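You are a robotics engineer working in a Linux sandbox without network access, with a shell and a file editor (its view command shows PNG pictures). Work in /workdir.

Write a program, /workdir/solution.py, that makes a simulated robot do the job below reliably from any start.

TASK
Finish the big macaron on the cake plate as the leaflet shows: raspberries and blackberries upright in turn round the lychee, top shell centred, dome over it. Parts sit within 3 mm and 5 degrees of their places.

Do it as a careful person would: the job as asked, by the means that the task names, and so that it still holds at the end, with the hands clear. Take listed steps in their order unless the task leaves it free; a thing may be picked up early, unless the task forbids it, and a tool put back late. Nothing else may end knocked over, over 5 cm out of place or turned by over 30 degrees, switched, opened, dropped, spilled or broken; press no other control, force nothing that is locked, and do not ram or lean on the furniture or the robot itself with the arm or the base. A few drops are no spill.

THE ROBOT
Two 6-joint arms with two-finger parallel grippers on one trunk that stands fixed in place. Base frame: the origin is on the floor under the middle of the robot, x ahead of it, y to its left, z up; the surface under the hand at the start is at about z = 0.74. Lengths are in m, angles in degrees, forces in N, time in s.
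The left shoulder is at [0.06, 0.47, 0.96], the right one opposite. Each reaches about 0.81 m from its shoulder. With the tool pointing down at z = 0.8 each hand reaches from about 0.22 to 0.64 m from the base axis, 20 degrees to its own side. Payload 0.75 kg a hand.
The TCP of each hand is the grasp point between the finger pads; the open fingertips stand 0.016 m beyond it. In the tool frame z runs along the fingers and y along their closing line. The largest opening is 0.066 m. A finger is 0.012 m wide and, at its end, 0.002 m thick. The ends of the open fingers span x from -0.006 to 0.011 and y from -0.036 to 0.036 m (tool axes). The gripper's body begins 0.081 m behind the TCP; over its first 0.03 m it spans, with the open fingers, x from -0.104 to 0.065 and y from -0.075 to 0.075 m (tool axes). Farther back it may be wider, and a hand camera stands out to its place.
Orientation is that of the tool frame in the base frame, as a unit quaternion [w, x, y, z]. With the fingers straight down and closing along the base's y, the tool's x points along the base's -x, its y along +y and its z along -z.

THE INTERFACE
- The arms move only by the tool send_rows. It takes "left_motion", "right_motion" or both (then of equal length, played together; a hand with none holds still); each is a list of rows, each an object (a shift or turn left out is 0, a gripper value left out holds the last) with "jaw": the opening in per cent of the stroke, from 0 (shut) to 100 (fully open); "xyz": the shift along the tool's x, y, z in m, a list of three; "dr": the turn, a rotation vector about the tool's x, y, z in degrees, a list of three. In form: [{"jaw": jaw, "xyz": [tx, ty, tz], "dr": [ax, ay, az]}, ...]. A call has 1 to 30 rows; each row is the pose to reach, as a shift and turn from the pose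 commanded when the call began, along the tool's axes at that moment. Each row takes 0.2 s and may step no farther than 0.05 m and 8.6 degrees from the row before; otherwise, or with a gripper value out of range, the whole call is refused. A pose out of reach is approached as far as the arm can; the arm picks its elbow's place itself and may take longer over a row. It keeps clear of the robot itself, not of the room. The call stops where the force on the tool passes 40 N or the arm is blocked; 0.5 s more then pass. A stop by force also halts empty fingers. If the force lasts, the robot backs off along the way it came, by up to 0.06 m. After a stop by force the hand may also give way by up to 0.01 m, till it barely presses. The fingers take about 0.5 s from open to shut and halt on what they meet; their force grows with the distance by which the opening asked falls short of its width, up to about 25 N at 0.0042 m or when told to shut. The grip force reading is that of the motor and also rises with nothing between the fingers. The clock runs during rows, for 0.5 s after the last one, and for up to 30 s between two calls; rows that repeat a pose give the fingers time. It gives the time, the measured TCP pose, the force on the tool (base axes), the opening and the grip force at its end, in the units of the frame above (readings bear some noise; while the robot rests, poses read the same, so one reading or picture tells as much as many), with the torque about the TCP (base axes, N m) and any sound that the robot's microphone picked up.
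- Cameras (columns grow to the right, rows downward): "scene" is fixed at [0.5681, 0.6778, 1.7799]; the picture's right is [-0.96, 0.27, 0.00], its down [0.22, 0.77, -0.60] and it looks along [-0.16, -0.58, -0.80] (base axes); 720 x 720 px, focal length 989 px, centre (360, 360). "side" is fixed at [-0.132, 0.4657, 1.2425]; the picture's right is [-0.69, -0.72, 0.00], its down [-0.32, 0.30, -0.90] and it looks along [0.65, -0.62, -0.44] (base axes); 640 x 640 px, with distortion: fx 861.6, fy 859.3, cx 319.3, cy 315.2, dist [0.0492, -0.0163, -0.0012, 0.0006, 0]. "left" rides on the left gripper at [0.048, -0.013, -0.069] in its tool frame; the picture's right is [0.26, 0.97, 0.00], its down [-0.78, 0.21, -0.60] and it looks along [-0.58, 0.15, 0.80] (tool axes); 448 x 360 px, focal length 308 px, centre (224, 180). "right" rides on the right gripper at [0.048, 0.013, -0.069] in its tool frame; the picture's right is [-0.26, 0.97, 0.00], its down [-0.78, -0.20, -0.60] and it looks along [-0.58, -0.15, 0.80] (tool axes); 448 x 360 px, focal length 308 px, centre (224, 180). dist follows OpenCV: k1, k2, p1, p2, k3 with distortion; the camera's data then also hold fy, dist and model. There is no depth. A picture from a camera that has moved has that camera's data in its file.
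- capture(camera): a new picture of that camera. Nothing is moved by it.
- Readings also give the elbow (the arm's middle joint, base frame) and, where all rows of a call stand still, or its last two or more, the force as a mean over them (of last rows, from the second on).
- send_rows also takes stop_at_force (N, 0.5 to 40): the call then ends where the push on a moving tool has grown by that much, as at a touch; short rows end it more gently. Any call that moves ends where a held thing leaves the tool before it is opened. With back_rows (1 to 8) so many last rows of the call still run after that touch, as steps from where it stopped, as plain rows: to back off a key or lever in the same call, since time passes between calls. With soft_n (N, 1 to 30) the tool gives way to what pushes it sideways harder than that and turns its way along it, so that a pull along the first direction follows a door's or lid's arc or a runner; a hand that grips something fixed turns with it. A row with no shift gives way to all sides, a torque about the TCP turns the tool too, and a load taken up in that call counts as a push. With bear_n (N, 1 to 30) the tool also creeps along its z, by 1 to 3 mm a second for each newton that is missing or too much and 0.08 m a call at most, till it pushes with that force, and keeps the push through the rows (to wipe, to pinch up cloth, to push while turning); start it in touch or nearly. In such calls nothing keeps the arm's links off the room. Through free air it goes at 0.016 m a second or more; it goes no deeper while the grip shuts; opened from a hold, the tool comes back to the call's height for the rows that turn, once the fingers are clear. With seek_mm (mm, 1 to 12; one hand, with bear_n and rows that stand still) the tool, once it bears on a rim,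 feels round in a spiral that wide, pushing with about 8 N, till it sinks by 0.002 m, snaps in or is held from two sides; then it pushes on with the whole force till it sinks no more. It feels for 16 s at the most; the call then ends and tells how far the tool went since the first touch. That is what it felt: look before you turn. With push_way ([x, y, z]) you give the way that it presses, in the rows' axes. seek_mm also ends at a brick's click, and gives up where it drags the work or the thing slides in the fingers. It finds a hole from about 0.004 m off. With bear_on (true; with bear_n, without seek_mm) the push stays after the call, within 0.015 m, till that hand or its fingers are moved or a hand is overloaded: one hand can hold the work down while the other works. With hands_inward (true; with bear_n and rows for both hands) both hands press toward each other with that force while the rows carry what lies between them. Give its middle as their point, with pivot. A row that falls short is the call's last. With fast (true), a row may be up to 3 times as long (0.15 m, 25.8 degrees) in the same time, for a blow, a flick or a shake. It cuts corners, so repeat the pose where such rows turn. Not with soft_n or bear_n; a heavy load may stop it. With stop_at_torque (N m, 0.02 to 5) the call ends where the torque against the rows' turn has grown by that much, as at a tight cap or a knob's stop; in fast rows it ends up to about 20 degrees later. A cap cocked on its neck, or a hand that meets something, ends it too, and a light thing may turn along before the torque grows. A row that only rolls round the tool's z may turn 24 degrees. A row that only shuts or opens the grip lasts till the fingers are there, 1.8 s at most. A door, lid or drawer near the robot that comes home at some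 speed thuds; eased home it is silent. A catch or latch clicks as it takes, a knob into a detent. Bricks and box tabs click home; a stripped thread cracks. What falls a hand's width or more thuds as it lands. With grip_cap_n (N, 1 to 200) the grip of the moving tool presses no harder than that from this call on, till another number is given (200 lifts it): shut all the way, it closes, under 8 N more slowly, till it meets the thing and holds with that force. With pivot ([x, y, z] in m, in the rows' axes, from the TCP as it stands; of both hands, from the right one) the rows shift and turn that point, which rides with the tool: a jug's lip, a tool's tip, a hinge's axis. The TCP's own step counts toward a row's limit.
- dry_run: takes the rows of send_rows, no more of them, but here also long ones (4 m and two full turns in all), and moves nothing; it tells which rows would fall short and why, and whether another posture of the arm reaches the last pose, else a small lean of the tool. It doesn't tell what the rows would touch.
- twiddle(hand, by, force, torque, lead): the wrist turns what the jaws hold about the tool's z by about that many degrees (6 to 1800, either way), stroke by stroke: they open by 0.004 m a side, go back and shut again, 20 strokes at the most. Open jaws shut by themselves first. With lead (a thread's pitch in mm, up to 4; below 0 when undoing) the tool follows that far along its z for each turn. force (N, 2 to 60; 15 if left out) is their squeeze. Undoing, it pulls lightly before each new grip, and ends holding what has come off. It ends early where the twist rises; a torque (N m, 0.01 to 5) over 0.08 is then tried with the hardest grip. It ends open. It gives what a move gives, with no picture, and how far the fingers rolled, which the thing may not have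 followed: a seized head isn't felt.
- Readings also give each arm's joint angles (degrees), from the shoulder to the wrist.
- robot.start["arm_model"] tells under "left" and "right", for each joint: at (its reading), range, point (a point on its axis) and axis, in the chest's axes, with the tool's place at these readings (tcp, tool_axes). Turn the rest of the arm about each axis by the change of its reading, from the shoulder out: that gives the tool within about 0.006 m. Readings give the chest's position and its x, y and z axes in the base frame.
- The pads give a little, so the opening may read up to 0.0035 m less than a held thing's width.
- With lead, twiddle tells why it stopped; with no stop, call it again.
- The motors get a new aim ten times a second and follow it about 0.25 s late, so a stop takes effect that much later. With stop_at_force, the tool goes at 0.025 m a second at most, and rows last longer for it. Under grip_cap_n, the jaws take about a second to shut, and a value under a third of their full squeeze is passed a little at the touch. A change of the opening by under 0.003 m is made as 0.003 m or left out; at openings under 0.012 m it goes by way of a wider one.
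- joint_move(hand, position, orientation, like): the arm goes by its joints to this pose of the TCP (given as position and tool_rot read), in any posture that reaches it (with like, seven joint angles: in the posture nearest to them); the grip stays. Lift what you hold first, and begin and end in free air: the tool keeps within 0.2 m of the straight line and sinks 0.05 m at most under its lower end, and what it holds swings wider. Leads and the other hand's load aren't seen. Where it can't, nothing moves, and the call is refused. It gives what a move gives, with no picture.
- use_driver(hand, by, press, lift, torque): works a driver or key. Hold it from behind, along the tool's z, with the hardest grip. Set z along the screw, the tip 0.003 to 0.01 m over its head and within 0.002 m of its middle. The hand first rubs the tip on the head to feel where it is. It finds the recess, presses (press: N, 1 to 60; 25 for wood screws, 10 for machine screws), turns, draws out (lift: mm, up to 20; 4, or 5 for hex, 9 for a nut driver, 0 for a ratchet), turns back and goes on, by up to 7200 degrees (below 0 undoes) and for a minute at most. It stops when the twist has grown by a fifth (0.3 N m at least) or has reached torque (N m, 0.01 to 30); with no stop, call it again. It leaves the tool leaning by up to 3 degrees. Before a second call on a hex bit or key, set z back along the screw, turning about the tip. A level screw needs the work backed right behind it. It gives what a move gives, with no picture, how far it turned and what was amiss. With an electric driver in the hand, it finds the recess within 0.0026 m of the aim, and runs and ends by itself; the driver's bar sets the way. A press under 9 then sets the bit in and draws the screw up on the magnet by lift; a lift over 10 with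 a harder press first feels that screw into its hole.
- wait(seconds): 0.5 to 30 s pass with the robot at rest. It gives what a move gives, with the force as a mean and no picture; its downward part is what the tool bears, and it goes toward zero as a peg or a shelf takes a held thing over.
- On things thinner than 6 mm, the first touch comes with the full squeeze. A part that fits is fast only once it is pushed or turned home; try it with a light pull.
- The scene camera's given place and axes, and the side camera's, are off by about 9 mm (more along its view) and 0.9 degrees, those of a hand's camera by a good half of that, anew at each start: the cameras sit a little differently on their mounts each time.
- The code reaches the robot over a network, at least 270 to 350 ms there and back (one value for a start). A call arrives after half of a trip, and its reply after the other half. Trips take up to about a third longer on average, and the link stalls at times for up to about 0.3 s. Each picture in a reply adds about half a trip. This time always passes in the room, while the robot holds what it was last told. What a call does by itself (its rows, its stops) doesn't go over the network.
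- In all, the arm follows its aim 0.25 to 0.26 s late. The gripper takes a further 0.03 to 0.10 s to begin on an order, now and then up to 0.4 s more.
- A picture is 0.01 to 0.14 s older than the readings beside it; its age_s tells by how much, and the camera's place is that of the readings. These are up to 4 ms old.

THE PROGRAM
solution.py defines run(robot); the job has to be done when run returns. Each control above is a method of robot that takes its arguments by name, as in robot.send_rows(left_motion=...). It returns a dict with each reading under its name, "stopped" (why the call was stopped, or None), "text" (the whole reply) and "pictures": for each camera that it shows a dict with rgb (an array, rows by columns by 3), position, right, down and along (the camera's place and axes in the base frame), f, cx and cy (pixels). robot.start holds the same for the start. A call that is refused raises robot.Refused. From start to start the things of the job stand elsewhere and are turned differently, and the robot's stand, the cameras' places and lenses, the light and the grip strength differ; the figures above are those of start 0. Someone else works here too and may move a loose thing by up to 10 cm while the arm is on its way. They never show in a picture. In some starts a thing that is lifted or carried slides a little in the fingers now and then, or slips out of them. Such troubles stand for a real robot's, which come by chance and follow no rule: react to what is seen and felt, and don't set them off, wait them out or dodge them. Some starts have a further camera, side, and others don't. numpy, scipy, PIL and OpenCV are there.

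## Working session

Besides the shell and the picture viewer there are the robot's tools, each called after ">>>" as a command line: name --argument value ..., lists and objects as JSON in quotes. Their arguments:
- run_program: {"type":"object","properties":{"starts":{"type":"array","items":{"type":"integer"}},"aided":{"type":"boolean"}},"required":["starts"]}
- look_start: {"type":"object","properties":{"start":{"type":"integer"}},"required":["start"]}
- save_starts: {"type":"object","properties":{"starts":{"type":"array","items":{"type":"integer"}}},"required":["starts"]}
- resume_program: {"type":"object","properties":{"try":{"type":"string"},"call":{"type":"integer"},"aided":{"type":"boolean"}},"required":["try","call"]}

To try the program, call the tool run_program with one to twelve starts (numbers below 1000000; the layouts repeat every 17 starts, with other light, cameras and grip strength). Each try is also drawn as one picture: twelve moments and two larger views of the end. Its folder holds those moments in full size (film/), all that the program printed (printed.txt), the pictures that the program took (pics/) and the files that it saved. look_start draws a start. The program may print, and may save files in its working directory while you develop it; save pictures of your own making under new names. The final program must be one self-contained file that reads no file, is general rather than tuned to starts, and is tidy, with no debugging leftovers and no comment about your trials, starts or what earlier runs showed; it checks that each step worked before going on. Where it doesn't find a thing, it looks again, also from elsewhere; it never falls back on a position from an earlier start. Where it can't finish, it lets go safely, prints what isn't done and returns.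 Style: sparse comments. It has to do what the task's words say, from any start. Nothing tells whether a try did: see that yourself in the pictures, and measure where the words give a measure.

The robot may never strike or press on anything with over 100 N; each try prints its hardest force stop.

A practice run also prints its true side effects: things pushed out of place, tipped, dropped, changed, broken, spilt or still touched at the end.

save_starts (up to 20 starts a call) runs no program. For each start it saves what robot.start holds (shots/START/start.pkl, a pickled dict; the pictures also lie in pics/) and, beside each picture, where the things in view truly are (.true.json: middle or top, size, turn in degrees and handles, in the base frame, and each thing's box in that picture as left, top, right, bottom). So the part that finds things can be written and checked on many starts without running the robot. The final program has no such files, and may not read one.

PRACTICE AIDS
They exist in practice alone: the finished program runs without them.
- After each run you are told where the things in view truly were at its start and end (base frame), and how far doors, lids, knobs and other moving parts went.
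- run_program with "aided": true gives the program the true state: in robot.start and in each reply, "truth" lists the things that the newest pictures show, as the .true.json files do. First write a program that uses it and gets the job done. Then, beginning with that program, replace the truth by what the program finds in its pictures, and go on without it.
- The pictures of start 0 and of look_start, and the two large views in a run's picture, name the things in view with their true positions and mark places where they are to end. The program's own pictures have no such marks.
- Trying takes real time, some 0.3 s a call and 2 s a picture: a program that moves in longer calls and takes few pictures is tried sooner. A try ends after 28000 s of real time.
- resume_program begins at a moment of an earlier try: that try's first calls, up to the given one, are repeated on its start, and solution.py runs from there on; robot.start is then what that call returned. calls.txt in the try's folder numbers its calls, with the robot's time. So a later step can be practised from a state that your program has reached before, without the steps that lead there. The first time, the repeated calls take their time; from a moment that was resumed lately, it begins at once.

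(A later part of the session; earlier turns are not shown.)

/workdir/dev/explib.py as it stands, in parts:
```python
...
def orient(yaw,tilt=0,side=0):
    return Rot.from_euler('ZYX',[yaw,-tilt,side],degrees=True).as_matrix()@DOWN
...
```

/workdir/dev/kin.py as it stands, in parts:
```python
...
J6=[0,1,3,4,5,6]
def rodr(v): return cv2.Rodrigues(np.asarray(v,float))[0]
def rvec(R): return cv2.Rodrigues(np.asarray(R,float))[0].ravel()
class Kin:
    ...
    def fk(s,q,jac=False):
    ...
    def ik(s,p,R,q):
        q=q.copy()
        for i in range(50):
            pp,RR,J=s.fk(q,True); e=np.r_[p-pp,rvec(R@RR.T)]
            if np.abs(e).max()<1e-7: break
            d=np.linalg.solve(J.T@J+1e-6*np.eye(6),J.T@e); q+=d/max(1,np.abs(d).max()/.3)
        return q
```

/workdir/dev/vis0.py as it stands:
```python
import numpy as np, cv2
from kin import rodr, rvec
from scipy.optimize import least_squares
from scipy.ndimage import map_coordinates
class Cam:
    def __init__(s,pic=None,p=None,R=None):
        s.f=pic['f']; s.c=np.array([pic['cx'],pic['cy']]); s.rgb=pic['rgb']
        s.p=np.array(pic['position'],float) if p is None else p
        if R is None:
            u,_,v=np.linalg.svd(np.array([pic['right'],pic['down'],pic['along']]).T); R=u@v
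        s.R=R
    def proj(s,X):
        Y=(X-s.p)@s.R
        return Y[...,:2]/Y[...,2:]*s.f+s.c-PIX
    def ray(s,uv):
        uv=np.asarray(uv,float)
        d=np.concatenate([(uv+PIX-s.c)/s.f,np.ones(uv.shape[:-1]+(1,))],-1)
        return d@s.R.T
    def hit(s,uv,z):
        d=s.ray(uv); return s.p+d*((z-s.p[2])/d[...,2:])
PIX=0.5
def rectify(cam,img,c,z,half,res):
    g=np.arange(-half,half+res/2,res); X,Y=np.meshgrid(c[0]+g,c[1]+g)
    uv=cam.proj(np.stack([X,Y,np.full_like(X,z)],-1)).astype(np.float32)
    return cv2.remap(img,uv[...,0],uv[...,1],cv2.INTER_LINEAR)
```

```bash
cd /workdir; cat > /tmp/h.py <<'E'
import sys; sys.path.insert(0,'dev')
import pickle
from vis0 import *
np.set_printoptions(precision=2,suppress=True,linewidth=200)
MR={'left':np.array([[.256,-.77575,-.57678],[.96667,.2054,.15275],[0,-.59667,.8025]])}
u,_,v=np.linalg.svd(MR['left']); MR['left']=u@v
MR['right']=np.diag([1,-1,1])@MR['left']@np.diag([-1,1,1])
MP={'left':np.array([.0478,-.0126,-.069]),'right':np.array([.0478,.0126,-.069])}
F=np.array([-1.,9,16,0,-.12,0,9,1.5,.3,.3,0.]) # xb xa zt y0 kx1 ky1 xa2 ya kx2 ky2 zslope
def model(F,w):
    P=[];T=[];sgn=[]
    xb,xa,zt,y0,kx1,ky1,xa2,ya,kx2,ky2,zs=F
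    for sg in (-1,1):
        M=np.array([1,sg,1])*1e-3; o=np.array([0,w*500+y0,0])
        B=np.array([xb,0,zt]);A=np.array([xa,0,zt+zs]);A2=np.array([xa2,ya,zt+zs])
        for k,(p0,d,ts) in enumerate([(B,A-B,np.linspace(.15,.85,10)),(B,np.array([kx1,ky1,-1]),np.linspace(2,45,24)),(A2,np.array([kx2,ky2,-1]),np.linspace(2,35,24))]):
            P.append((p0+o+ts[:,None]*d)*M); T.append(np.tile(d*M,(len(ts),1))); sgn+= [sg*(1,-1,1)[k]]*len(ts)
    return np.vstack(P),np.vstack(T),np.array(sgn)
def camof(v,x):
    return Cam(v['pic'],MP[v['side']]+x[:3]*1e-3,MR[v['side']]@rodr(np.radians(x[3:])))
def search(v,x,rng):
    cam=camof(v,x); X,T,sg=model(F,v['w'])
    uv=cam.proj(X); t=cam.proj(X+T*.05)-uv; n=np.stack([t[:,1],-t[:,0]],1); n/=np.linalg.norm(n,axis=1)[:,None]; n*=sg[:,None]
    s=np.arange(-rng-1,rng+1.01,.25); pts=uv[:,None]+s[None,:,None]*n[:,None]
    val=map_coordinates(v['g'],[pts[...,1],pts[...,0]],order=1,cval=np.nan); b=np.isnan(val).any(1)
    d=np.nan_to_num(val[:,8:]-val[:,:-8]); d*=val[:,:-8]<80; k=d.argmax(1); i=np.arange(len(k)); ok=~b&(k>0)&(k<d.shape[1]-1)&(d[i,k]>25)
    k=np.clip(k,1,d.shape[1]-2); den=d[i,k-1]-2*d[i,k]+d[i,k+1]; off=s[4:-4][k]+.25*.5*(d[i,k-1]-d[i,k+1])/np.where(den<0,den,-1)
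    v['uv'],v['n'],v['ok']=uv+off[:,None]*n,n,ok
def res(v,F,x): return ((camof(v,x).proj(model(F,v['w'])[0])-v['uv'])*v['n']).sum(1)[v['ok']]
groups=[]
prior={0:[0.71,1.64,-5.25,-0.03,-0.29,0.16],4:[-6.45,.96,1.5,.48,.06,-.24],10:[-2.5,1.92,-1.59,.35,-.2,-.34]}
def mk(pic,side,w): return dict(pic=pic,side=side,w=w,g=cv2.GaussianBlur(pic['rgb'].max(2).astype(np.float32),(0,0),.6))
for s in [0,4,10]:
    d=pickle.load(open(f'runs/004_start{s}/log.pkl','rb'))
    for side in ['left','right']:
        E=[e for e in d['log'] if e['kind']=='pic' and e['tag']=='jaw' and e['side']==side]
        print(side,[(e['R'].T@(Cam(e['pic']).p-e['p'])*1e3) for e in E[3:]])
        groups.append(dict(name=(s,side),V=[mk(e['pic'],side,e['w']) for e in E[:4]],x=np.array(prior[s] if side=='right' else [0.]*6),x0=np.array(prior[s] if side=='right' else [0.]*6),sd=np.array([.5,.5,.7,.2,.2,.2] if side=='right' else [3,3,3,.4,.4,.4])))
for s in range(17):
    if s in prior: continue
    st=pickle.load(open(f'shots/{s}/start.pkl','rb'))
    for side in ['left','right']:
        groups.append(dict(name=(s,side),V=[mk(st['pictures'][side],side,st[side+'_grip_width'])],x=np.zeros(6),x0=np.zeros(6),sd=np.array([3,3,3,.4,.4,.4])))
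def gres(g,F,x): return np.r_[np.concatenate([res(v,F,x) for v in g['V']]),(x-g['x0'])/g['sd']*.5]
for it,rng in enumerate([30,20,12,8,5,3,3,2,2,2]):
    H=np.eye(len(F))*.1;b=np.zeros(len(F))
    for g in groups:
        for v in g['V']: search(v,g['x'],rng)
        fs=max(.4,rng/5)
        g['x']=least_squares(lambda x:gres(g,F,x),g['x'],loss='cauchy',f_scale=fs,max_nfev=8).x
        r0=gres(g,F,g['x']); w=1/(1+(r0/fs)**2); w[-6:]=1
        J=np.stack([(gres(g,F,g['x']+e*1e-4)-r0)/1e-4 for e in np.eye(6)]+[(gres(g,F+e*1e-4,g['x'])-r0)/1e-4 for e in np.eye(len(F))],1)
        A=J.T@(J*w[:,None]); gg=J.T@(w*r0); S=A[6:,:6]@np.linalg.inv(A[:6,:6]); H+=A[6:,6:]-S@A[:6,6:]; b+=gg[6:]-S@gg[:6]; g['med']=np.median(abs(r0)); g['n']=len(r0)
    F=F-np.linalg.solve(H,b); print(F)
np.set_printoptions(precision=3); print(F, np.sqrt(np.diag(np.linalg.inv(H)))*.5)
np.set_printoptions(precision=2)
for g in groups: print(g['name'],g['x'],'%.2f'%g['med'],g['n'])
print(np.mean([g['x'] for g in groups],0),np.std([g['x'] for g in groups],0))
E
time python3 /tmp/h.py
```

```text
left [array([ 48.37, -12.44, -69.51]), array([ 48.43, -12.24, -69.51]), array([ 48.13, -12.58, -69.89]), array([ 48.28, -12.73, -70.12])]
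right [array([ 47.25,  12.46, -69.3 ]), array([ 47.25,  12.46, -69.5 ]), array([ 47.45,  12.56, -69.5 ]), array([ 47.45,  12.56, -69.5 ])]
left [array([ 47.77, -12.09, -69.79]), array([ 47.77, -12.15, -69.81]), array([ 48.21, -12.09, -69.69]), array([ 47.98, -11.88, -69.89])]
right [array([ 47.85,  12.49, -69.03]), array([ 47.69,  12.49, -69.14]), array([ 47.89,  12.36, -68.96]), array([ 47.85,  12.32, -69.08])]
left [array([ 46.99, -12.79, -69.95]), array([ 46.88, -12.71, -70.02]), array([ 46.88, -12.61, -70.12]), array([ 46.88, -12.47, -70.14])]
right [array([ 48.19,  12.77, -69.18]), array([ 48.19,  12.87, -69.18]), array([ 48.29,  12.87, -69.18]), array([ 48.19,  12.77, -69.18])]
[-1.63 15.86 16.72 -0.04 -0.3   0.07  7.95  2.35  0.22  0.43 -0.04]
[-1.53 10.97 16.71  0.05 -0.36  0.1   8.32  1.97  0.21  0.43  0.01]
[-1.51  5.75 16.92  0.08 -0.35  0.1   8.39  1.98  0.21  0.43 -0.34]
[-1.61  5.51 16.77  0.06 -0.36  0.1   8.27  1.8   0.2   0.44 -0.02]
[-1.59  5.25 16.74  0.05 -0.36  0.1   8.29  1.78  0.2   0.44 -0.01]
[-1.59  5.17 16.73  0.05 -0.36  0.1   8.28  1.79  0.2   0.44 -0.02]
[-1.6   5.19 16.73  0.05 -0.36  0.1   8.28  1.8   0.2   0.44 -0.02]
[-1.6   5.17 16.74  0.05 -0.36  0.1   8.28  1.81  0.2   0.44 -0.02]
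[-1.6   5.2  16.74  0.05 -0.36  0.1   8.27  1.81  0.2   0.44 -0.02]
[-1.6   5.21 16.74  0.05 -0.36  0.1   8.27  1.81  0.2   0.44 -0.02]
[-1.603  5.206 16.742  0.051 -0.356  0.098  8.269  1.813  0.203  0.437 -0.023] [0.266 1.581 0.328 0.018 0.002 0.001 0.266 0.095 0.002 0.004 0.071]
(0, 'left') [-2.64  0.17  3.96  0.28  0.22 -0.32] 0.15 452
(0, 'right') [ 0.68  1.69 -3.64 -0.01 -0.08 -0.37] 0.15 458
(4, 'left') [ 4.02  2.37  0.23  0.16 -0.03 -0.08] 0.14 454
(4, 'right') [-6.53  0.9   2.18  0.32  0.01 -0.25] 0.13 423
(10, 'left') [ 4.96 -0.18  1.94 -0.07  0.37  0.2 ] 0.13 440
(10, 'right') [-3.47  2.56 -1.22  0.45 -0.39 -0.1 ] 0.14 463
(1, 'left') [-1.74  2.42  2.8   0.02  0.15  0.3 ] 0.12 107
(1, 'right') [ 3.75  1.69 -9.24  0.17 -0.08 -0.53] 0.12 119
(2, 'left') [ 3.61  2.34 -4.08 -0.11 -0.17 -0.74] 0.13 114
(2, 'right') [-2.47  1.18 -2.25  0.04  0.1   0.12] 0.12 116
(3, 'left') [-3.93  0.95  4.34  0.03  0.15  0.06] 0.13 103
(3, 'right') [ 2.71 -3.74 -4.08 -0.47 -0.1   0.61] 0.12 115
(5, 'left') [-0.8  -1.41 -1.09 -0.04 -0.05  0.15] 0.14 112
(5, 'right') [  4.77   1.39 -11.58  -0.    -0.23   0.07] 0.13 121
(6, 'left') [-0.8  -5.83 -7.14  0.13  0.34  0.14] 0.12 119
(6, 'right') [ 0.47  3.94 -5.34 -0.11 -0.23  0.26] 0.13 120
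(7, 'left') [ 3.21 -5.17 -3.98  0.25  1.    0.4 ] 0.13 119
(7, 'right') [-0.28 -1.17  2.13  0.53  0.29  0.56] 0.13 109
(8, 'left') [ 2.48 -4.72 -5.82 -0.42  0.07 -0.04] 0.14 113
(8, 'right') [-4.21 -0.96 -3.81 -0.3  -0.15  0.48] 0.13 114
(9, 'left') [10.02  0.64 -8.51 -0.   -0.27 -0.21] 0.08 122
(9, 'right') [ 4.23 -1.03  1.94  0.33 -0.03 -0.29] 0.13 116
(11, 'left') [-0.71 -1.6   2.91 -0.41  0.19 -0.22] 0.16 109
(11, 'right') [  1.95  -5.   -10.67  -0.42  -0.49   0.31] 0.13 115
(12, 'left') [-1.91  0.84  1.6  -0.09  0.6   0.37] 0.13 110
(12, 'right') [-3.1   2.15  8.44  0.05  0.1   0.84] 0.13 108
(13, 'left') [ 5.19 -0.53 -1.15  0.23  0.48 -0.43] 0.13 119
(13, 'right') [-3.42 -0.61  8.45 -0.05 -0.14 -0.09] 0.13 108
(14, 'left') [ 4.11  0.87  1.27  0.56 -0.11 -0.01] 0.13 109
(14, 'right') [  5.25   4.71 -10.81  -0.2   -0.45   0.02] 0.12 122
(15, 'left') [ 0.33  2.91  4.26 -0.06 -0.47  0.26] 0.10 105
(15, 'right') [-2.09  6.46 -3.36  0.06  0.09 -0.37] 0.12 113
(16, 'left') [-2.24  2.5   6.07 -0.31  0.85 -0.04] 0.11 109
(16, 'right') [ 8.18  0.92 -5.89 -0.56 -0.15 -0.14] 0.13 121
[ 0.87  0.34 -1.5  -0.    0.04  0.03] [3.8  2.78 5.32 0.28 0.34 0.34]
real	0m5.954s
user	0m5.401s
sys	0m0.239s
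```

```bash
cd /workdir; cat > /tmp/c.py <<'E'
import sys; sys.path.insert(0,'dev')
import pickle
from kin import *
np.set_printoptions(precision=2,suppress=True,linewidth=200)
for s in [0,4,10]:
  d=pickle.load(open(f'runs/004_start{s}/log.pkl','rb'))
  K={s:Kin(d['start'],s) for s in ['left','right']}
  prev={}; out={}
  for e in d['log']:
    if e['kind']=='move':
        k=K[e['side']]; q=np.radians(e['q'])[J6]
        qr=k.ik(e['p'],e['R'],q); qc=k.ik(e['cp'],e['cR'],q)
        dq=np.degrees(qr-prev.get(e['side'],qr)); prev[e['side']]=qr
        er=np.degrees(qc-qr)
        if abs(er).max()>3 or q[4]<.2: continue
        for j in range(6):
            if abs(dq[j])>.15: out.setdefault((e['side'],j,int(np.sign(dq[j])),abs(dq[j])>1),[]).append(er[j])
  for side in K:
    print(s,side)
    for j in range(6):
        print('  j',j,' | '.join('%s%s %5.2f ±%.2f (%2d)'%('+-'[sg<0],'sB'[big],np.median(v),np.std(v),len(v)) for sg in (1,-1) for big in (False,True) for v in [out.get((side,j,sg,big),[np.nan])]))
print(K['left'].pt,K['left'].ax,K['right'].ax)
E
python3 /tmp/c.py
```

```text
0 left
  j 0 +s  0.18 ±0.03 ( 5) | +B  0.02 ±0.06 ( 6) | -s -0.10 ±0.03 ( 6) | -B -0.02 ±0.13 ( 7)
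  j 1 +s -0.27 ±0.06 ( 4) | +B -0.34 ±0.10 ( 6) | -s -2.00 ±0.06 ( 3) | -B -1.74 ±0.32 ( 6)
  j 2 +s  0.02 ±0.18 (13) | +B -0.17 ±0.15 ( 6) | -s -0.88 ±0.17 (15) | -B -0.80 ±0.27 ( 5)
  j 3 +s  0.12 ±0.28 ( 2) | +B  0.21 ±0.04 ( 2) | -s -0.07 ±0.00 ( 1) | -B -0.21 ±0.06 ( 3)
  j 4 +s  0.32 ±0.09 (15) | +B  0.05 ±0.33 ( 6) | -s -0.06 ±0.13 (14) | -B -0.25 ±0.10 ( 5)
  j 5 +s  0.13 ±0.04 ( 4) | +B  0.33 ±0.12 ( 5) | -s -0.17 ±0.15 ( 6) | -B -0.21 ±0.18 ( 9)
0 right
  j 0 +s   nan ±nan ( 1) | +B  0.23 ±0.00 ( 1) | -s   nan ±nan ( 1) | -B -1.67 ±0.00 ( 1)
  j 1 +s   nan ±nan ( 1) | +B -0.31 ±0.12 ( 3) | -s   nan ±nan ( 1) | -B   nan ±nan ( 1)
  j 2 +s   nan ±nan ( 1) | +B   nan ±nan ( 1) | -s -0.67 ±0.00 ( 1) | -B -0.90 ±0.39 ( 3)
  j 3 +s   nan ±nan ( 1) | +B  2.91 ±0.00 ( 1) | -s   nan ±nan ( 1) | -B   nan ±nan ( 1)
  j 4 +s   nan ±nan ( 1) | +B  1.47 ±1.35 ( 2) | -s   nan ±nan ( 1) | -B -0.06 ±0.00 ( 1)
  j 5 +s   nan ±nan ( 1) | +B  0.36 ±0.00 ( 1) | -s   nan ±nan ( 1) | -B -1.11 ±0.00 ( 1)
4 left
  j 0 +s  0.07 ±0.04 ( 5) | +B  0.16 ±0.07 ( 6) | -s -0.25 ±0.08 ( 8) | -B -0.12 ±0.19 ( 8)
  j 1 +s -0.40 ±0.05 ( 4) | +B -0.28 ±0.17 ( 6) | -s -1.63 ±0.08 ( 3) | -B -1.69 ±0.40 ( 6)
  j 2 +s -0.04 ±0.12 ( 9) | +B  0.04 ±0.48 ( 6) | -s -0.75 ±0.10 (10) | -B -0.72 ±0.27 ( 5)
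  j 3 +s -0.06 ±0.01 ( 3) | +B  0.29 ±0.47 ( 3) | -s -0.02 ±0.09 ( 4) | -B -0.31 ±0.16 ( 3)
  j 4 +s  0.19 ±0.07 ( 8) | +B  0.25 ±0.22 ( 7) | -s -0.25 ±0.11 ( 8) | -B -0.31 ±0.17 ( 5)
  j 5 +s -0.24 ±0.07 ( 8) | +B  0.23 ±0.25 ( 5) | -s -0.54 ±0.09 ( 8) | -B -0.12 ±0.57 ( 9)
4 right
  j 0 +s   nan ±nan ( 1) | +B -0.36 ±0.20 ( 5) | -s -0.52 ±0.04 ( 2) | -B -0.52 ±0.04 ( 2)
  j 1 +s -0.87 ±0.00 ( 1) | +B -0.16 ±0.53 ( 6) | -s   nan ±nan ( 1) | -B -1.55 ±0.39 ( 4)
  j 2 +s   nan ±nan ( 1) | +B -1.46 ±0.67 ( 4) | -s -0.78 ±0.78 ( 4) | -B -1.09 ±1.04 ( 5)
  j 3 +s  0.71 ±0.00 ( 1) | +B  1.66 ±0.00 ( 1) | -s  0.53 ±0.39 ( 2) | -B  1.05 ±0.30 ( 4)
  j 4 +s  0.16 ±0.16 ( 2) | +B  1.07 ±0.45 ( 5) | -s   nan ±nan ( 1) | -B  1.14 ±0.57 ( 5)
  j 5 +s  0.04 ±0.00 ( 1) | +B -0.72 ±0.67 ( 6) | -s   nan ±nan ( 1) | -B -0.83 ±0.68 ( 4)
10 left
  j 0 +s  0.20 ±0.01 ( 4) | +B  0.14 ±0.09 ( 6) | -s -0.07 ±0.12 ( 6) | -B -0.13 ±0.14 ( 6)
  j 1 +s -0.37 ±0.03 ( 6) | +B -0.33 ±0.21 ( 6) | -s -2.04 ±0.34 ( 5) | -B -1.73 ±0.27 ( 6)
  j 2 +s  0.14 ±0.42 (14) | +B -0.16 ±0.12 ( 6) | -s -0.77 ±0.17 (13) | -B -0.77 ±0.29 ( 5)
  j 3 +s -0.08 ±0.00 ( 1) | +B  0.18 ±0.18 ( 2) | -s  0.03 ±0.00 ( 1) | -B -0.16 ±0.10 ( 4)
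  j 4 +s -0.04 ±0.13 (12) | +B  0.12 ±0.30 ( 6) | -s -0.41 ±0.32 (16) | -B  0.04 ±0.19 ( 5)
  j 5 +s  0.22 ±0.06 ( 6) | +B  0.17 ±0.18 ( 5) | -s -0.14 ±0.05 ( 4) | -B -0.16 ±0.21 ( 9)
10 right
  j 0 +s  0.26 ±0.03 ( 2) | +B  0.05 ±0.08 ( 4) | -s -0.21 ±0.04 ( 2) | -B  0.12 ±0.10 ( 2)
  j 1 +s -0.62 ±0.00 ( 1) | +B -0.35 ±0.23 ( 6) | -s -1.73 ±0.30 ( 2) | -B -1.78 ±0.33 ( 3)
  j 2 +s   nan ±nan ( 1) | +B  0.02 ±0.40 ( 4) | -s -0.42 ±0.07 ( 2) | -B -0.99 ±0.34 ( 5)
  j 3 +s -0.46 ±0.00 ( 1) | +B  0.27 ±0.00 ( 1) | -s  0.09 ±0.16 ( 2) | -B -0.25 ±0.18 ( 3)
  j 4 +s  0.55 ±0.00 ( 1) | +B  0.53 ±0.06 ( 3) | -s -0.38 ±0.00 ( 1) | -B -0.29 ±0.24 ( 5)
  j 5 +s   nan ±nan ( 1) | +B  0.19 ±0.23 ( 6) | -s   nan ±nan ( 1) | -B -0.38 ±0.21 ( 4)
[[0.06 0.47 0.91]
 [0.06 0.47 0.96]
 [0.14 0.37 1.24]
 [0.27 0.21 1.23]
 [0.33 0.13 1.23]
 [0.33 0.13 1.12]] [[ 0.    0.   -1.  ]
 [ 0.78  0.62  0.  ]
 [ 0.78  0.62  0.  ]
 [-0.62  0.78  0.03]
 [ 0.78  0.62 -0.  ]
 [ 0.01 -0.01  1.  ]] [[ 0.    0.    1.  ]
 [-0.87  0.49  0.  ]
 [-0.87  0.49  0.  ]
 [ 0.49  0.87  0.05]
 [-0.87  0.49  0.  ]
 [-0.01 -0.01 -1.  ]]
```

```bash
cd /workdir; cat > /tmp/r.py <<'E'
import sys; sys.path.insert(0,'dev')
import pickle, json
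from kin import *
from vis0 import *
from explib import orient
np.set_printoptions(precision=3,suppress=True,linewidth=200)
st=pickle.load(open('shots/0/start.pkl','rb')); K=Kin(st,'right')
for z in [.765,.79,.82,.85,.93]:
    o=[]
    for tilt in [-35,-20,0,10,20,30,40,50]:
        q=np.radians([45,30,80,0,60,0]); best=None
        for r in np.arange(.3,.8,.002):
            p=np.array([.06+r*.7071,-.47+r*.7071,z]); q=K.ik(p,orient(45,tilt),q)
            if np.linalg.norm(K.fk(q)[0]-p)>1e-4 or np.degrees(q[1])>68 or np.degrees(q[2])<12: break
            best=(r,np.degrees(q[[1,2,4]]).round(0))
        o.append('%d: %.3f %s'%(tilt,*best))
    print(z,' | '.join(o))
# slab and leaflet overlay
ims=[]
for s in [3,4,5]:
    st=pickle.load(open(f'shots/{s}/start.pkl','rb')); cam=Cam(st['pictures']['scene']); im=cam.rgb[:,:,::-1].copy()
    t=[t for t in json.load(open(f'shots/{s}/pics/000_scene.true.json'))['things']+json.load(open(f'shots/{s}/pics/000_side.true.json'))['things'] if t['name']=='leaflet'][0]
    a=np.radians(t['yaw']); u=np.array([np.cos(a),np.sin(a),0]); v=np.array([-np.sin(a),np.cos(a),0]); c=np.r_[t['centre'][:2],.74]
    Q=np.array([c-.21*u-.0965*v,c+.21*u-.0965*v,c+.21*u+.0375*v+[0,0,.265],c-.21*u+.0375*v+[0,0,.265]])
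    cv2.polylines(im,[cam.proj(Q).astype(np.int32)],True,(0,0,255))
    for x,z,col in [(.16,.86,(0,255,0)),(.18,.84,(255,255,0))]:
        cv2.polylines(im,[cam.proj(np.array([[x,y,z] for y in np.linspace(-.5,.4,10)])).astype(np.int32)],False,col)
    ims.append(cv2.resize(im,None,fx=.85,fy=.85,interpolation=cv2.INTER_AREA))
cv2.imwrite('/tmp/m.png',np.hstack(ims))
E
python3 /tmp/r.py
```

```text
0.765 -35: 0.472 [ 68.  40. 108.] | -20: 0.524 [67. 36. 97.] | 0: 0.594 [67. 34. 79.] | 10: 0.630 [68. 33. 69.] | 20: 0.660 [67. 36. 57.] | 30: 0.688 [67. 39. 44.] | 40: 0.712 [68. 41. 31.] | 50: 0.726 [68. 47. 15.]
0.79 -35: 0.478 [ 67.  35. 112.] | -20: 0.528 [ 67.  31. 102.] | 0: 0.598 [67. 29. 84.] | 10: 0.632 [67. 30. 73.] | 20: 0.666 [68. 30. 62.] | 30: 0.694 [67. 34. 49.] | 40: 0.718 [67. 38. 35.] | 50: 0.736 [68. 42. 21.]
0.82 -35: 0.484 [ 68.  29. 119.] | -20: 0.532 [ 68.  24. 108.] | 0: 0.600 [67. 23. 90.] | 10: 0.634 [67. 24. 79.] | 20: 0.668 [67. 25. 68.] | 30: 0.336 [  5. 145.  -0.] | 40: 0.724 [67. 32. 41.] | 50: 0.744 [67. 37. 26.]
0.85 -35: 0.486 [ 68.  23. 124.] | -20: 0.530 [ 66.  22. 112.] | 0: 0.598 [66. 19. 95.] | 10: 0.632 [65. 22. 83.] | 20: 0.668 [68. 19. 74.] | 30: 0.700 [68. 22. 61.] | 40: 0.728 [67. 26. 47.] | 50: 0.750 [67. 31. 32.]
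0.93 -35: 0.476 [ 64.  16. 135.] | -20: 0.516 [ 61.  17. 122.] | 0: 0.580 [ 58.  20. 102.] | 10: 0.616 [59. 19. 92.] | 20: 0.652 [60. 19. 81.] | 30: 0.688 [62. 17. 71.] | 40: 0.720 [63. 20. 57.] | 50: 0.750 [66. 18. 46.]
```

View /tmp/m.png

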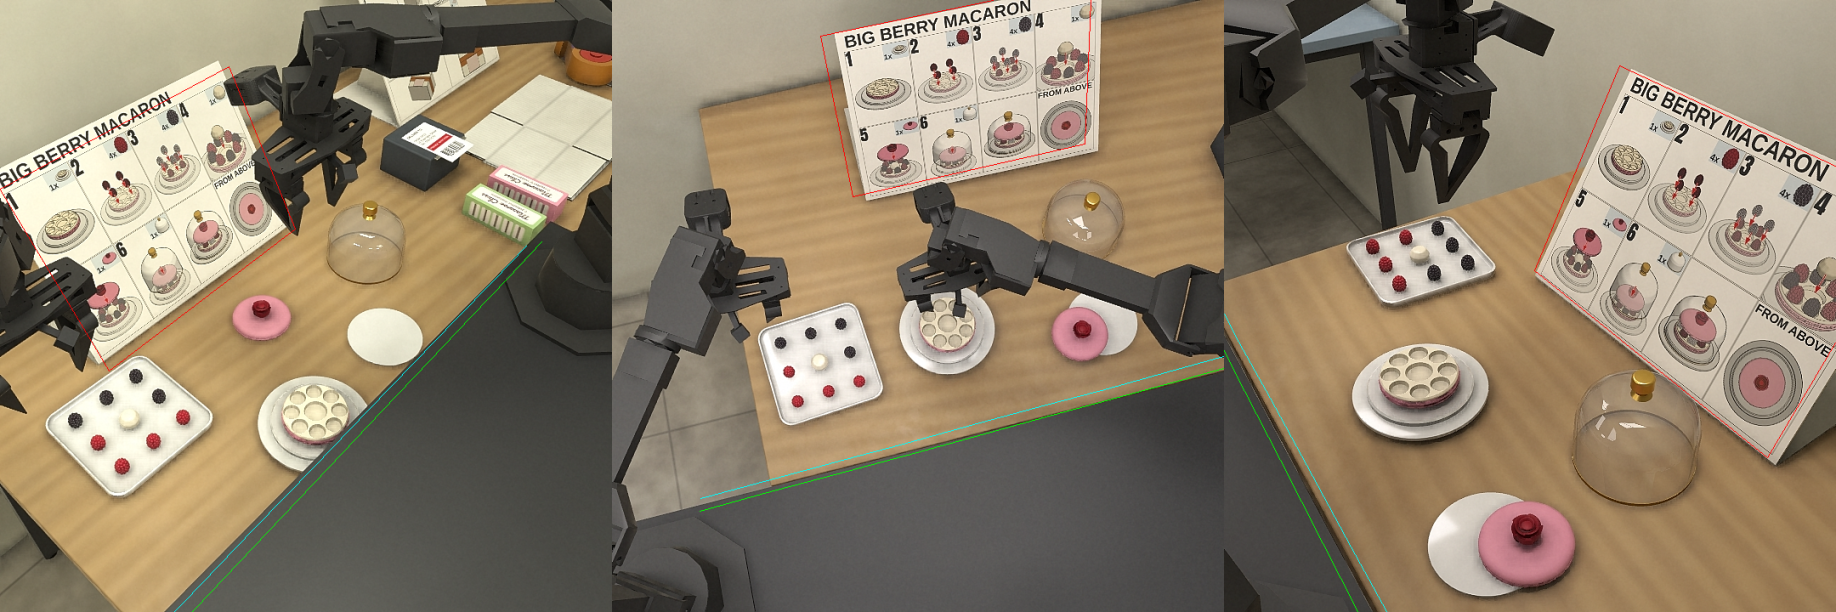

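```bash
cd /workdir; cat > dev/ctl0.py <<'E'
import time, pickle, numpy as np, cv2
from scipy.spatial.transform import Rotation as Rot
rad=np.radians
DOWN=np.diag([-1.,1,-1])
def q2R(q): return Rot.from_quat([q[1],q[2],q[3],q[0]]).as_matrix()
def R2q(R):
    x,y,z,w=Rot.from_matrix(R).as_quat(); return [float(w),float(x),float(y),float(z)]
def orient(yaw,tilt=0,side=0):
    return Rot.from_euler('ZYX',[yaw,-tilt,side],degrees=True).as_matrix()@DOWN
LOG=[]
class Arm:
    def __init__(s,robot,side):
        s.r=robot; s.side=side; s.k=Kin(robot.start,side); s.upd(robot.start); s.aim=s.q.copy()
        s.bias=rad([0,-1.1,-.38,0,0,0]); s.half=rad([.15,.75,.42,.18,.22,.18])
    def upd(s,r):
        n=s.side; s.last=r
        s.p=np.array(r[n+'_position']); s.R=q2R(r[n+'_tool_rot']); s.w=r[n+'_grip_width']
        s.q=s.k.ik(s.p,s.R,rad(r[n+'_joint angles'])[J6])
        if r['stopped']: print('STOP',r['stopped'])
        if 'short' in r['text']: print([l for l in r['text'].split('\n') if 'short' in l])
    def log(s,tag,**kw):
        r=s.last; n=s.side
        LOG.append(dict(kind='move',tag=tag,side=n,t=r['time_s'],p=s.p,R=s.R,q=s.q,w=s.w,aim=s.aim.copy(),F=r[n+'_contact_force'],g=r[n+'_grip_force'],truth=r.get('truth'),**kw))
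    def jm(s,p,R):
        r=s.r.joint_move(hand=s.side,position=[float(v) for v in p],orientation=R2q(R),like=s.last[s.side+'_joint angles']); s.upd(r); s.aim=s.k.ik(np.array(p),R,s.q); s.log('jm')
    def send(s,aims,jaw=None,**kw):
        for i in range(0,len(aims),30):
            p0,R0=s.k.fk(s.aim); rows=[]
            for a in aims[i:i+30]:
                p,R=s.k.fk(a); rows.append({'xyz':(R0.T@(p-p0)).tolist(),'dr':np.degrees(rvec(R0.T@R)).tolist()})
            if jaw is not None: rows[0]['jaw']=jaw
            s.upd(s.r.send_rows(**{s.side+'_motion':rows},**kw)); s.aim=a.copy()
    def go(s,p,R,step=.025,hold=1,tag='',dead=.02):
        p=np.array(p,float); q0=s.q.copy(); rv=rvec(R@s.R.T)
        n=int(max(1,np.ceil(1.5*np.linalg.norm(p-s.p)/step),np.ceil(1.5*np.linalg.norm(rv)/rad(6))))
        qs=[q0]
        for u in np.linspace(0,1,n+1)[1:]:
            u=u*u*(3-2*u); qs.append(s.k.ik(s.p+u*(p-s.p),rodr(rv*u)@s.R,qs[-1]))
        off=s.aim-q0; aims=[]; sg=np.zeros(6)
        for a,b in zip(qs,qs[1:]):
            mv=np.abs(b-a)>rad(dead); sg=np.where(mv,np.sign(b-a),sg)
            off=np.where(sg!=0,s.bias+sg*s.half,off)
            if not aims: aims.append(a+off)
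            aims.append(b+off)
        s.send(aims+[aims[-1]]*hold)
        moved=(sg!=0)&((s.q-q0)*sg>rad(.05))
        e=s.aim-s.q-(s.bias+sg*s.half)
        s.log(tag,want=qs[-1],wp=p,sg=sg,q0=q0,bias=s.bias.copy(),n=n)
        s.bias=s.bias+np.where(sg!=0,e*.5,0)
    def jaw(s,w,hold=2,**kw):
        s.send([s.aim]*hold,jaw=float(np.clip(w/.066*100,0,100)),**kw); s.log('jaw')
    def cap(s,cam=None,tag=''):
        r=s.r.capture(camera=cam or s.side); pic=r['pictures'][cam or s.side]
        LOG.append(dict(kind='pic',tag=tag,side=s.side,cam=cam or s.side,pic=pic,p=s.p,R=s.R,q=s.q,w=s.w,truth=r.get('truth')))
        return pic
def save(robot):
    pickle.dump(dict(log=LOG,start=robot.start),open('log.pkl','wb'))
def thing(robot,name):
    return [t for t in robot.start['truth'] if t['name']==name]
E
cat > dev/e2.py <<'E'
def az(arm,p): return np.degrees(np.arctan2(p[1]-arm.k.pt[1][1],p[0]-.06))
def look(arm,t,dist,yaw,tilt,tag):
    R=orient(yaw,tilt); sg=1 if arm.side=='left' else -1
    along=R@np.array([-0.42,0.11*sg,0.9]); p=np.array(t)-dist*along-R@np.array([.048,-.013*sg,-.069])
    arm.go(p,R,tag='look'); arm.go(p,R,tag='fix'); arm.cap(tag=tag)
def run(robot):
    rng=np.random.default_rng(1)
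    L=Arm(robot,'left'); R=Arm(robot,'right')
    R.jm([0.3,-0.3,1.0],DOWN); L.jm([0.3,0.3,1.0],DOWN)
    R.cap('scene','park'); R.cap('side','park')
    dish=np.array(thing(robot,'fruit dish')[0]['centre']); a=az(L,dish)
    p0=dish+[0,0,.08]
    L.go(p0,orient(a),tag='big')
    for k in range(14): L.go(L.k.fk(L.q)[0]*0+p0,orient(a),tag='fix') if k<2 else None
    for j,st in [(2,-.03),(1,.03),(0,.03)]:
        for k in range(16):
            aim=L.aim.copy(); aim[j]+=rad(st*(10 if k<2 else 1)); L.send([aim]); L.log('tick%d'%j)
    for k in range(14):
        p=p0+rng.normal(0,1,3)*[.02,.02,.006]; Rm=orient(a+rng.uniform(-30,30))
        L.go(p+[0,0,.02],Rm,tag='big'); L.go(p,Rm,step=.008,tag='down')
        for i in range(3): L.go(p,Rm,tag='fix%d'%i)
        if k<6: L.cap(tag='dish')
    for tilt in (0,20,38):
        look(L,dish+[0,0,.009],.14,a,tilt,'lychee')
    for name in ('raspberry','blackberry'):
        b=min(thing(robot,name),key=lambda t:np.hypot(t['centre'][0]-.06,t['centre'][1]-.47))
        look(L,b['centre'],.14,a,35,name)
    L.go([.3,.3,1.],DOWN,tag='big')
    sh=thing(robot,'rose topped shell')[0]['centre']; dm=np.array(thing(robot,'cake dome')[0]['centre'])
    for dist,tilt in [(.25,-10),(.25,0),(.16,0),(.16,15)]: look(R,sh,dist,az(R,sh),tilt,'shell')
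    R.go(R.p*[1,1,0]+[0,0,.97],R.R,tag='big')
    for dist,tilt,z in [(.27,-10,0),(.27,0,0),(.15,0,.047),(.13,20,.047),(.14,35,.047)]: look(R,dm+[0,0,z],dist,az(R,dm),tilt,'dome')
    R.go(R.p*[1,1,0]+[0,0,.97],R.R,tag='big')
    save(robot)
E
cat dev/kin.py dev/ctl0.py dev/e2.py > solution.py
```

```text
(no output)
```

>>> run_program --starts '[0,13,15]' --aided true

```text
start 0: the program ran to its end; ended at 268 s after 176 calls; force stops 0; side effects: none; picture: runs/005_start0/film.png
truly, at the start (base frame, m): cake plate middle [0.491, -0.088, 0.757], turned -110.0 degrees; raspberry middle [0.369, 0.203, 0.754], turned -97.0 degrees; blackberry middle [0.407, 0.096, 0.754], turned -47.0 degrees; raspberry middle [0.363, 0.153, 0.754], turned 3.0 degrees; blackberry middle [0.47, 0.19, 0.754], turned 53.0 degrees; raspberry middle [0.356, 0.102, 0.754], turned 103.0 degrees; blackberry middle [0.464, 0.14, 0.754], turned 153.0 degrees; raspberry middle [0.42, 0.197, 0.754], turned -157.0 degrees; blackberry middle [0.457, 0.089, 0.754], turned -107.0 degrees; peeled lychee middle [0.413, 0.146, 0.753], turned -97.0 degrees; rose topped shell middle [0.315, -0.266, 0.76], turned 172.0 degrees; cake dome middle [0.506, -0.333, 0.798], turned 84.0 degrees; fruit dish middle [0.413, 0.146, 0.745], turned -97.0 degrees; shell saucer middle [0.301, -0.237, 0.742], turned -91.0 degrees; leaflet middle [0.724, -0.082, 0.873], turned -93.0 degrees
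truly, at the end (base frame, m): cake plate middle [0.491, -0.088, 0.757], turned -110.0 degrees; raspberry middle [0.369, 0.203, 0.754], turned -97.0 degrees; blackberry middle [0.407, 0.096, 0.754], turned -47.0 degrees; raspberry middle [0.363, 0.153, 0.754], turned 3.0 degrees; blackberry middle [0.47, 0.19, 0.754], turned 53.0 degrees; raspberry middle [0.356, 0.102, 0.754], turned 103.0 degrees; blackberry middle [0.464, 0.14, 0.754], turned 153.0 degrees; raspberry middle [0.42, 0.197, 0.754], turned -157.0 degrees; blackberry middle [0.457, 0.089, 0.754], turned -107.0 degrees; peeled lychee middle [0.413, 0.146, 0.753], turned -97.0 degrees; rose topped shell middle [0.315, -0.266, 0.76], turned 172.0 degrees; cake dome middle [0.506, -0.333, 0.798], turned 84.0 degrees; fruit dish middle [0.413, 0.146, 0.745], turned -97.0 degrees; shell saucer middle [0.301, -0.237, 0.742], turned -91.0 degrees; address label middle [0.505, -0.65, 0.815], turned -90.0 degrees; green macaron box middle [0.325, -0.605, 0.762], turned -2.0 degrees
['left hand out of reach, approached as far as the arm can: row 6 (row 6: joint 4, 6 at its end (1 is at the shoulder); short by 0.005 m and 1.0 degrees)']

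start 13: the program crashed; ended at 212 s after 145 calls; force stops 0; side effects: none; picture: runs/005_start13/film.png
truly, at the start (base frame, m): cake plate middle [0.45, -0.06, 0.757], turned -90.0 degrees; raspberry middle [0.444, 0.177, 0.754], turned -86.0 degrees; blackberry middle [0.501, 0.079, 0.754], turned -36.0 degrees; raspberry middle [0.447, 0.126, 0.754], turned 14.0 degrees; blackberry middle [0.546, 0.184, 0.754], turned 64.0 degrees; raspberry middle [0.45, 0.075, 0.754], turned 114.0 degrees; blackberry middle [0.549, 0.133, 0.754], turned 164.0 degrees; raspberry middle [0.495, 0.18, 0.754], turned -146.0 degrees; blackberry middle [0.552, 0.082, 0.754], turned -96.0 degrees; peeled lychee middle [0.498, 0.129, 0.753], turned -86.0 degrees; rose topped shell middle [0.405, -0.253, 0.76], turned -107.0 degrees; cake dome middle [0.638, -0.278, 0.798], turned -157.0 degrees; fruit dish middle [0.498, 0.129, 0.745], turned -86.0 degrees; shell saucer middle [0.376, -0.248, 0.742], turned -93.0 degrees
truly, at the end (base frame, m): cake plate middle [0.45, -0.06, 0.757], turned -90.0 degrees; raspberry middle [0.444, 0.177, 0.754], turned -86.0 degrees; blackberry middle [0.501, 0.079, 0.754], turned -36.0 degrees; raspberry middle [0.447, 0.126, 0.754], turned 14.0 degrees; blackberry middle [0.546, 0.184, 0.754], turned 64.0 degrees; raspberry middle [0.45, 0.075, 0.754], turned 114.0 degrees; blackberry middle [0.549, 0.133, 0.754], turned 164.0 degrees; raspberry middle [0.494, 0.182, 0.754], turned -146.0 degrees; blackberry middle [0.552, 0.082, 0.754], turned -96.0 degrees; peeled lychee middle [0.498, 0.129, 0.753], turned -86.0 degrees; rose topped shell middle [0.405, -0.253, 0.76], turned -107.0 degrees; cake dome middle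 [0.638, -0.278, 0.798], turned -157.0 degrees; fruit dish middle [0.498, 0.129, 0.745], turned -86.0 degrees; shell saucer middle [0.376, -0.248, 0.742], turned -93.0 degrees; green macaron box middle [0.425, -0.605, 0.762], turned -2.0 degrees
["left hand out of reach, approached as far as the arm can: row 1 (row 1: the arm can't take that pose from this posture; short by 0.016 m and 2.0 degrees)"]
["left hand out of reach, approached as far as the arm can: row 1 (row 1: the arm can't take that pose from this posture; short by 0.006 m and 1.0 degrees)"]
Traceback (most recent call last):
  File "solution.py", line 114, in run
    look(L,b['centre'],.14,a,35,name)
    ~~~~^^^^^^^^^^^^^^^^^^^^^^^^^^^^^
  File "solution.py", line 92, in look
    arm.go(p,R,tag='look'); arm.go(p,R,tag='fix'); arm.cap(tag=tag)
                            ~~~~~~^^^^^^^^^^^^^^^
  File "solution.py", line 73, in go
    s.send(aims+[aims[-1]]*hold)
    ~~~~~~^^^^^^^^^^^^^^^^^^^^^^
  File "solution.py", line 60, in send
    s.upd(s.r.send_rows(**{s.side+'_motion':rows},**kw)); s.aim=a.copy()
          ~~~~~~~~~~~~~^^^^^^^^^^^^^^^^^^^^^^^^^^^^^^^^
Refused: row 1 steps farther than a row can; nothing moved

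start 15: the program ran to its end; ended at 252 s after 176 calls; force stops 0; side effects: none; picture: runs/005_start15/film.png
truly, at the start (base frame, m): cake plate middle [0.549, -0.144, 0.757], turned 156.0 degrees; raspberry middle [0.376, 0.163, 0.754], turned -104.0 degrees; blackberry middle [0.4, 0.052, 0.754], turned -54.0 degrees; raspberry middle [0.363, 0.114, 0.754], turned -4.0 degrees; blackberry middle [0.475, 0.138, 0.754], turned 46.0 degrees; raspberry middle [0.351, 0.064, 0.754], turned 96.0 degrees; blackberry middle [0.462, 0.089, 0.754], turned 146.0 degrees; raspberry middle [0.425, 0.151, 0.754], turned -164.0 degrees; blackberry middle [0.45, 0.039, 0.754], turned -114.0 degrees; peeled lychee middle [0.413, 0.101, 0.753], turned -104.0 degrees; rose topped shell middle [0.37, -0.437, 0.757], turned -154.0 degrees; cake dome middle [0.544, -0.363, 0.798], turned 112.0 degrees; fruit dish middle [0.413, 0.101, 0.745], turned -104.0 degrees; shell saucer middle [0.37, -0.295, 0.742], turned -90.0 degrees
truly, at the end (base frame, m): cake plate middle [0.549, -0.144, 0.757], turned 156.0 degrees; raspberry middle [0.376, 0.163, 0.754], turned -104.0 degrees; blackberry middle [0.4, 0.052, 0.754], turned -54.0 degrees; raspberry middle [0.363, 0.114, 0.754], turned -4.0 degrees; blackberry middle [0.475, 0.138, 0.754], turned 46.0 degrees; raspberry middle [0.351, 0.064, 0.754], turned 96.0 degrees; blackberry middle [0.462, 0.089, 0.754], turned 146.0 degrees; raspberry middle [0.425, 0.151, 0.754], turned -164.0 degrees; blackberry middle [0.45, 0.039, 0.754], turned -114.0 degrees; peeled lychee middle [0.413, 0.101, 0.753], turned -104.0 degrees; rose topped shell middle [0.37, -0.437, 0.757], turned -154.0 degrees;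 cake dome middle [0.544, -0.363, 0.798], turned 112.0 degrees; fruit dish middle [0.413, 0.101, 0.745], turned -104.0 degrees; shell saucer middle [0.37, -0.295, 0.742], turned -90.0 degrees; address label middle [0.555, -0.7, 0.815], turned -90.0 degrees; green macaron box middle [0.375, -0.655, 0.762], turned -2.0 degrees
['left hand out of reach, approached as far as the arm can: row 7 (row 7: joint 6 at its end (1 is at the shoulder); short by 0.006 m and 2.0 degrees)']
```

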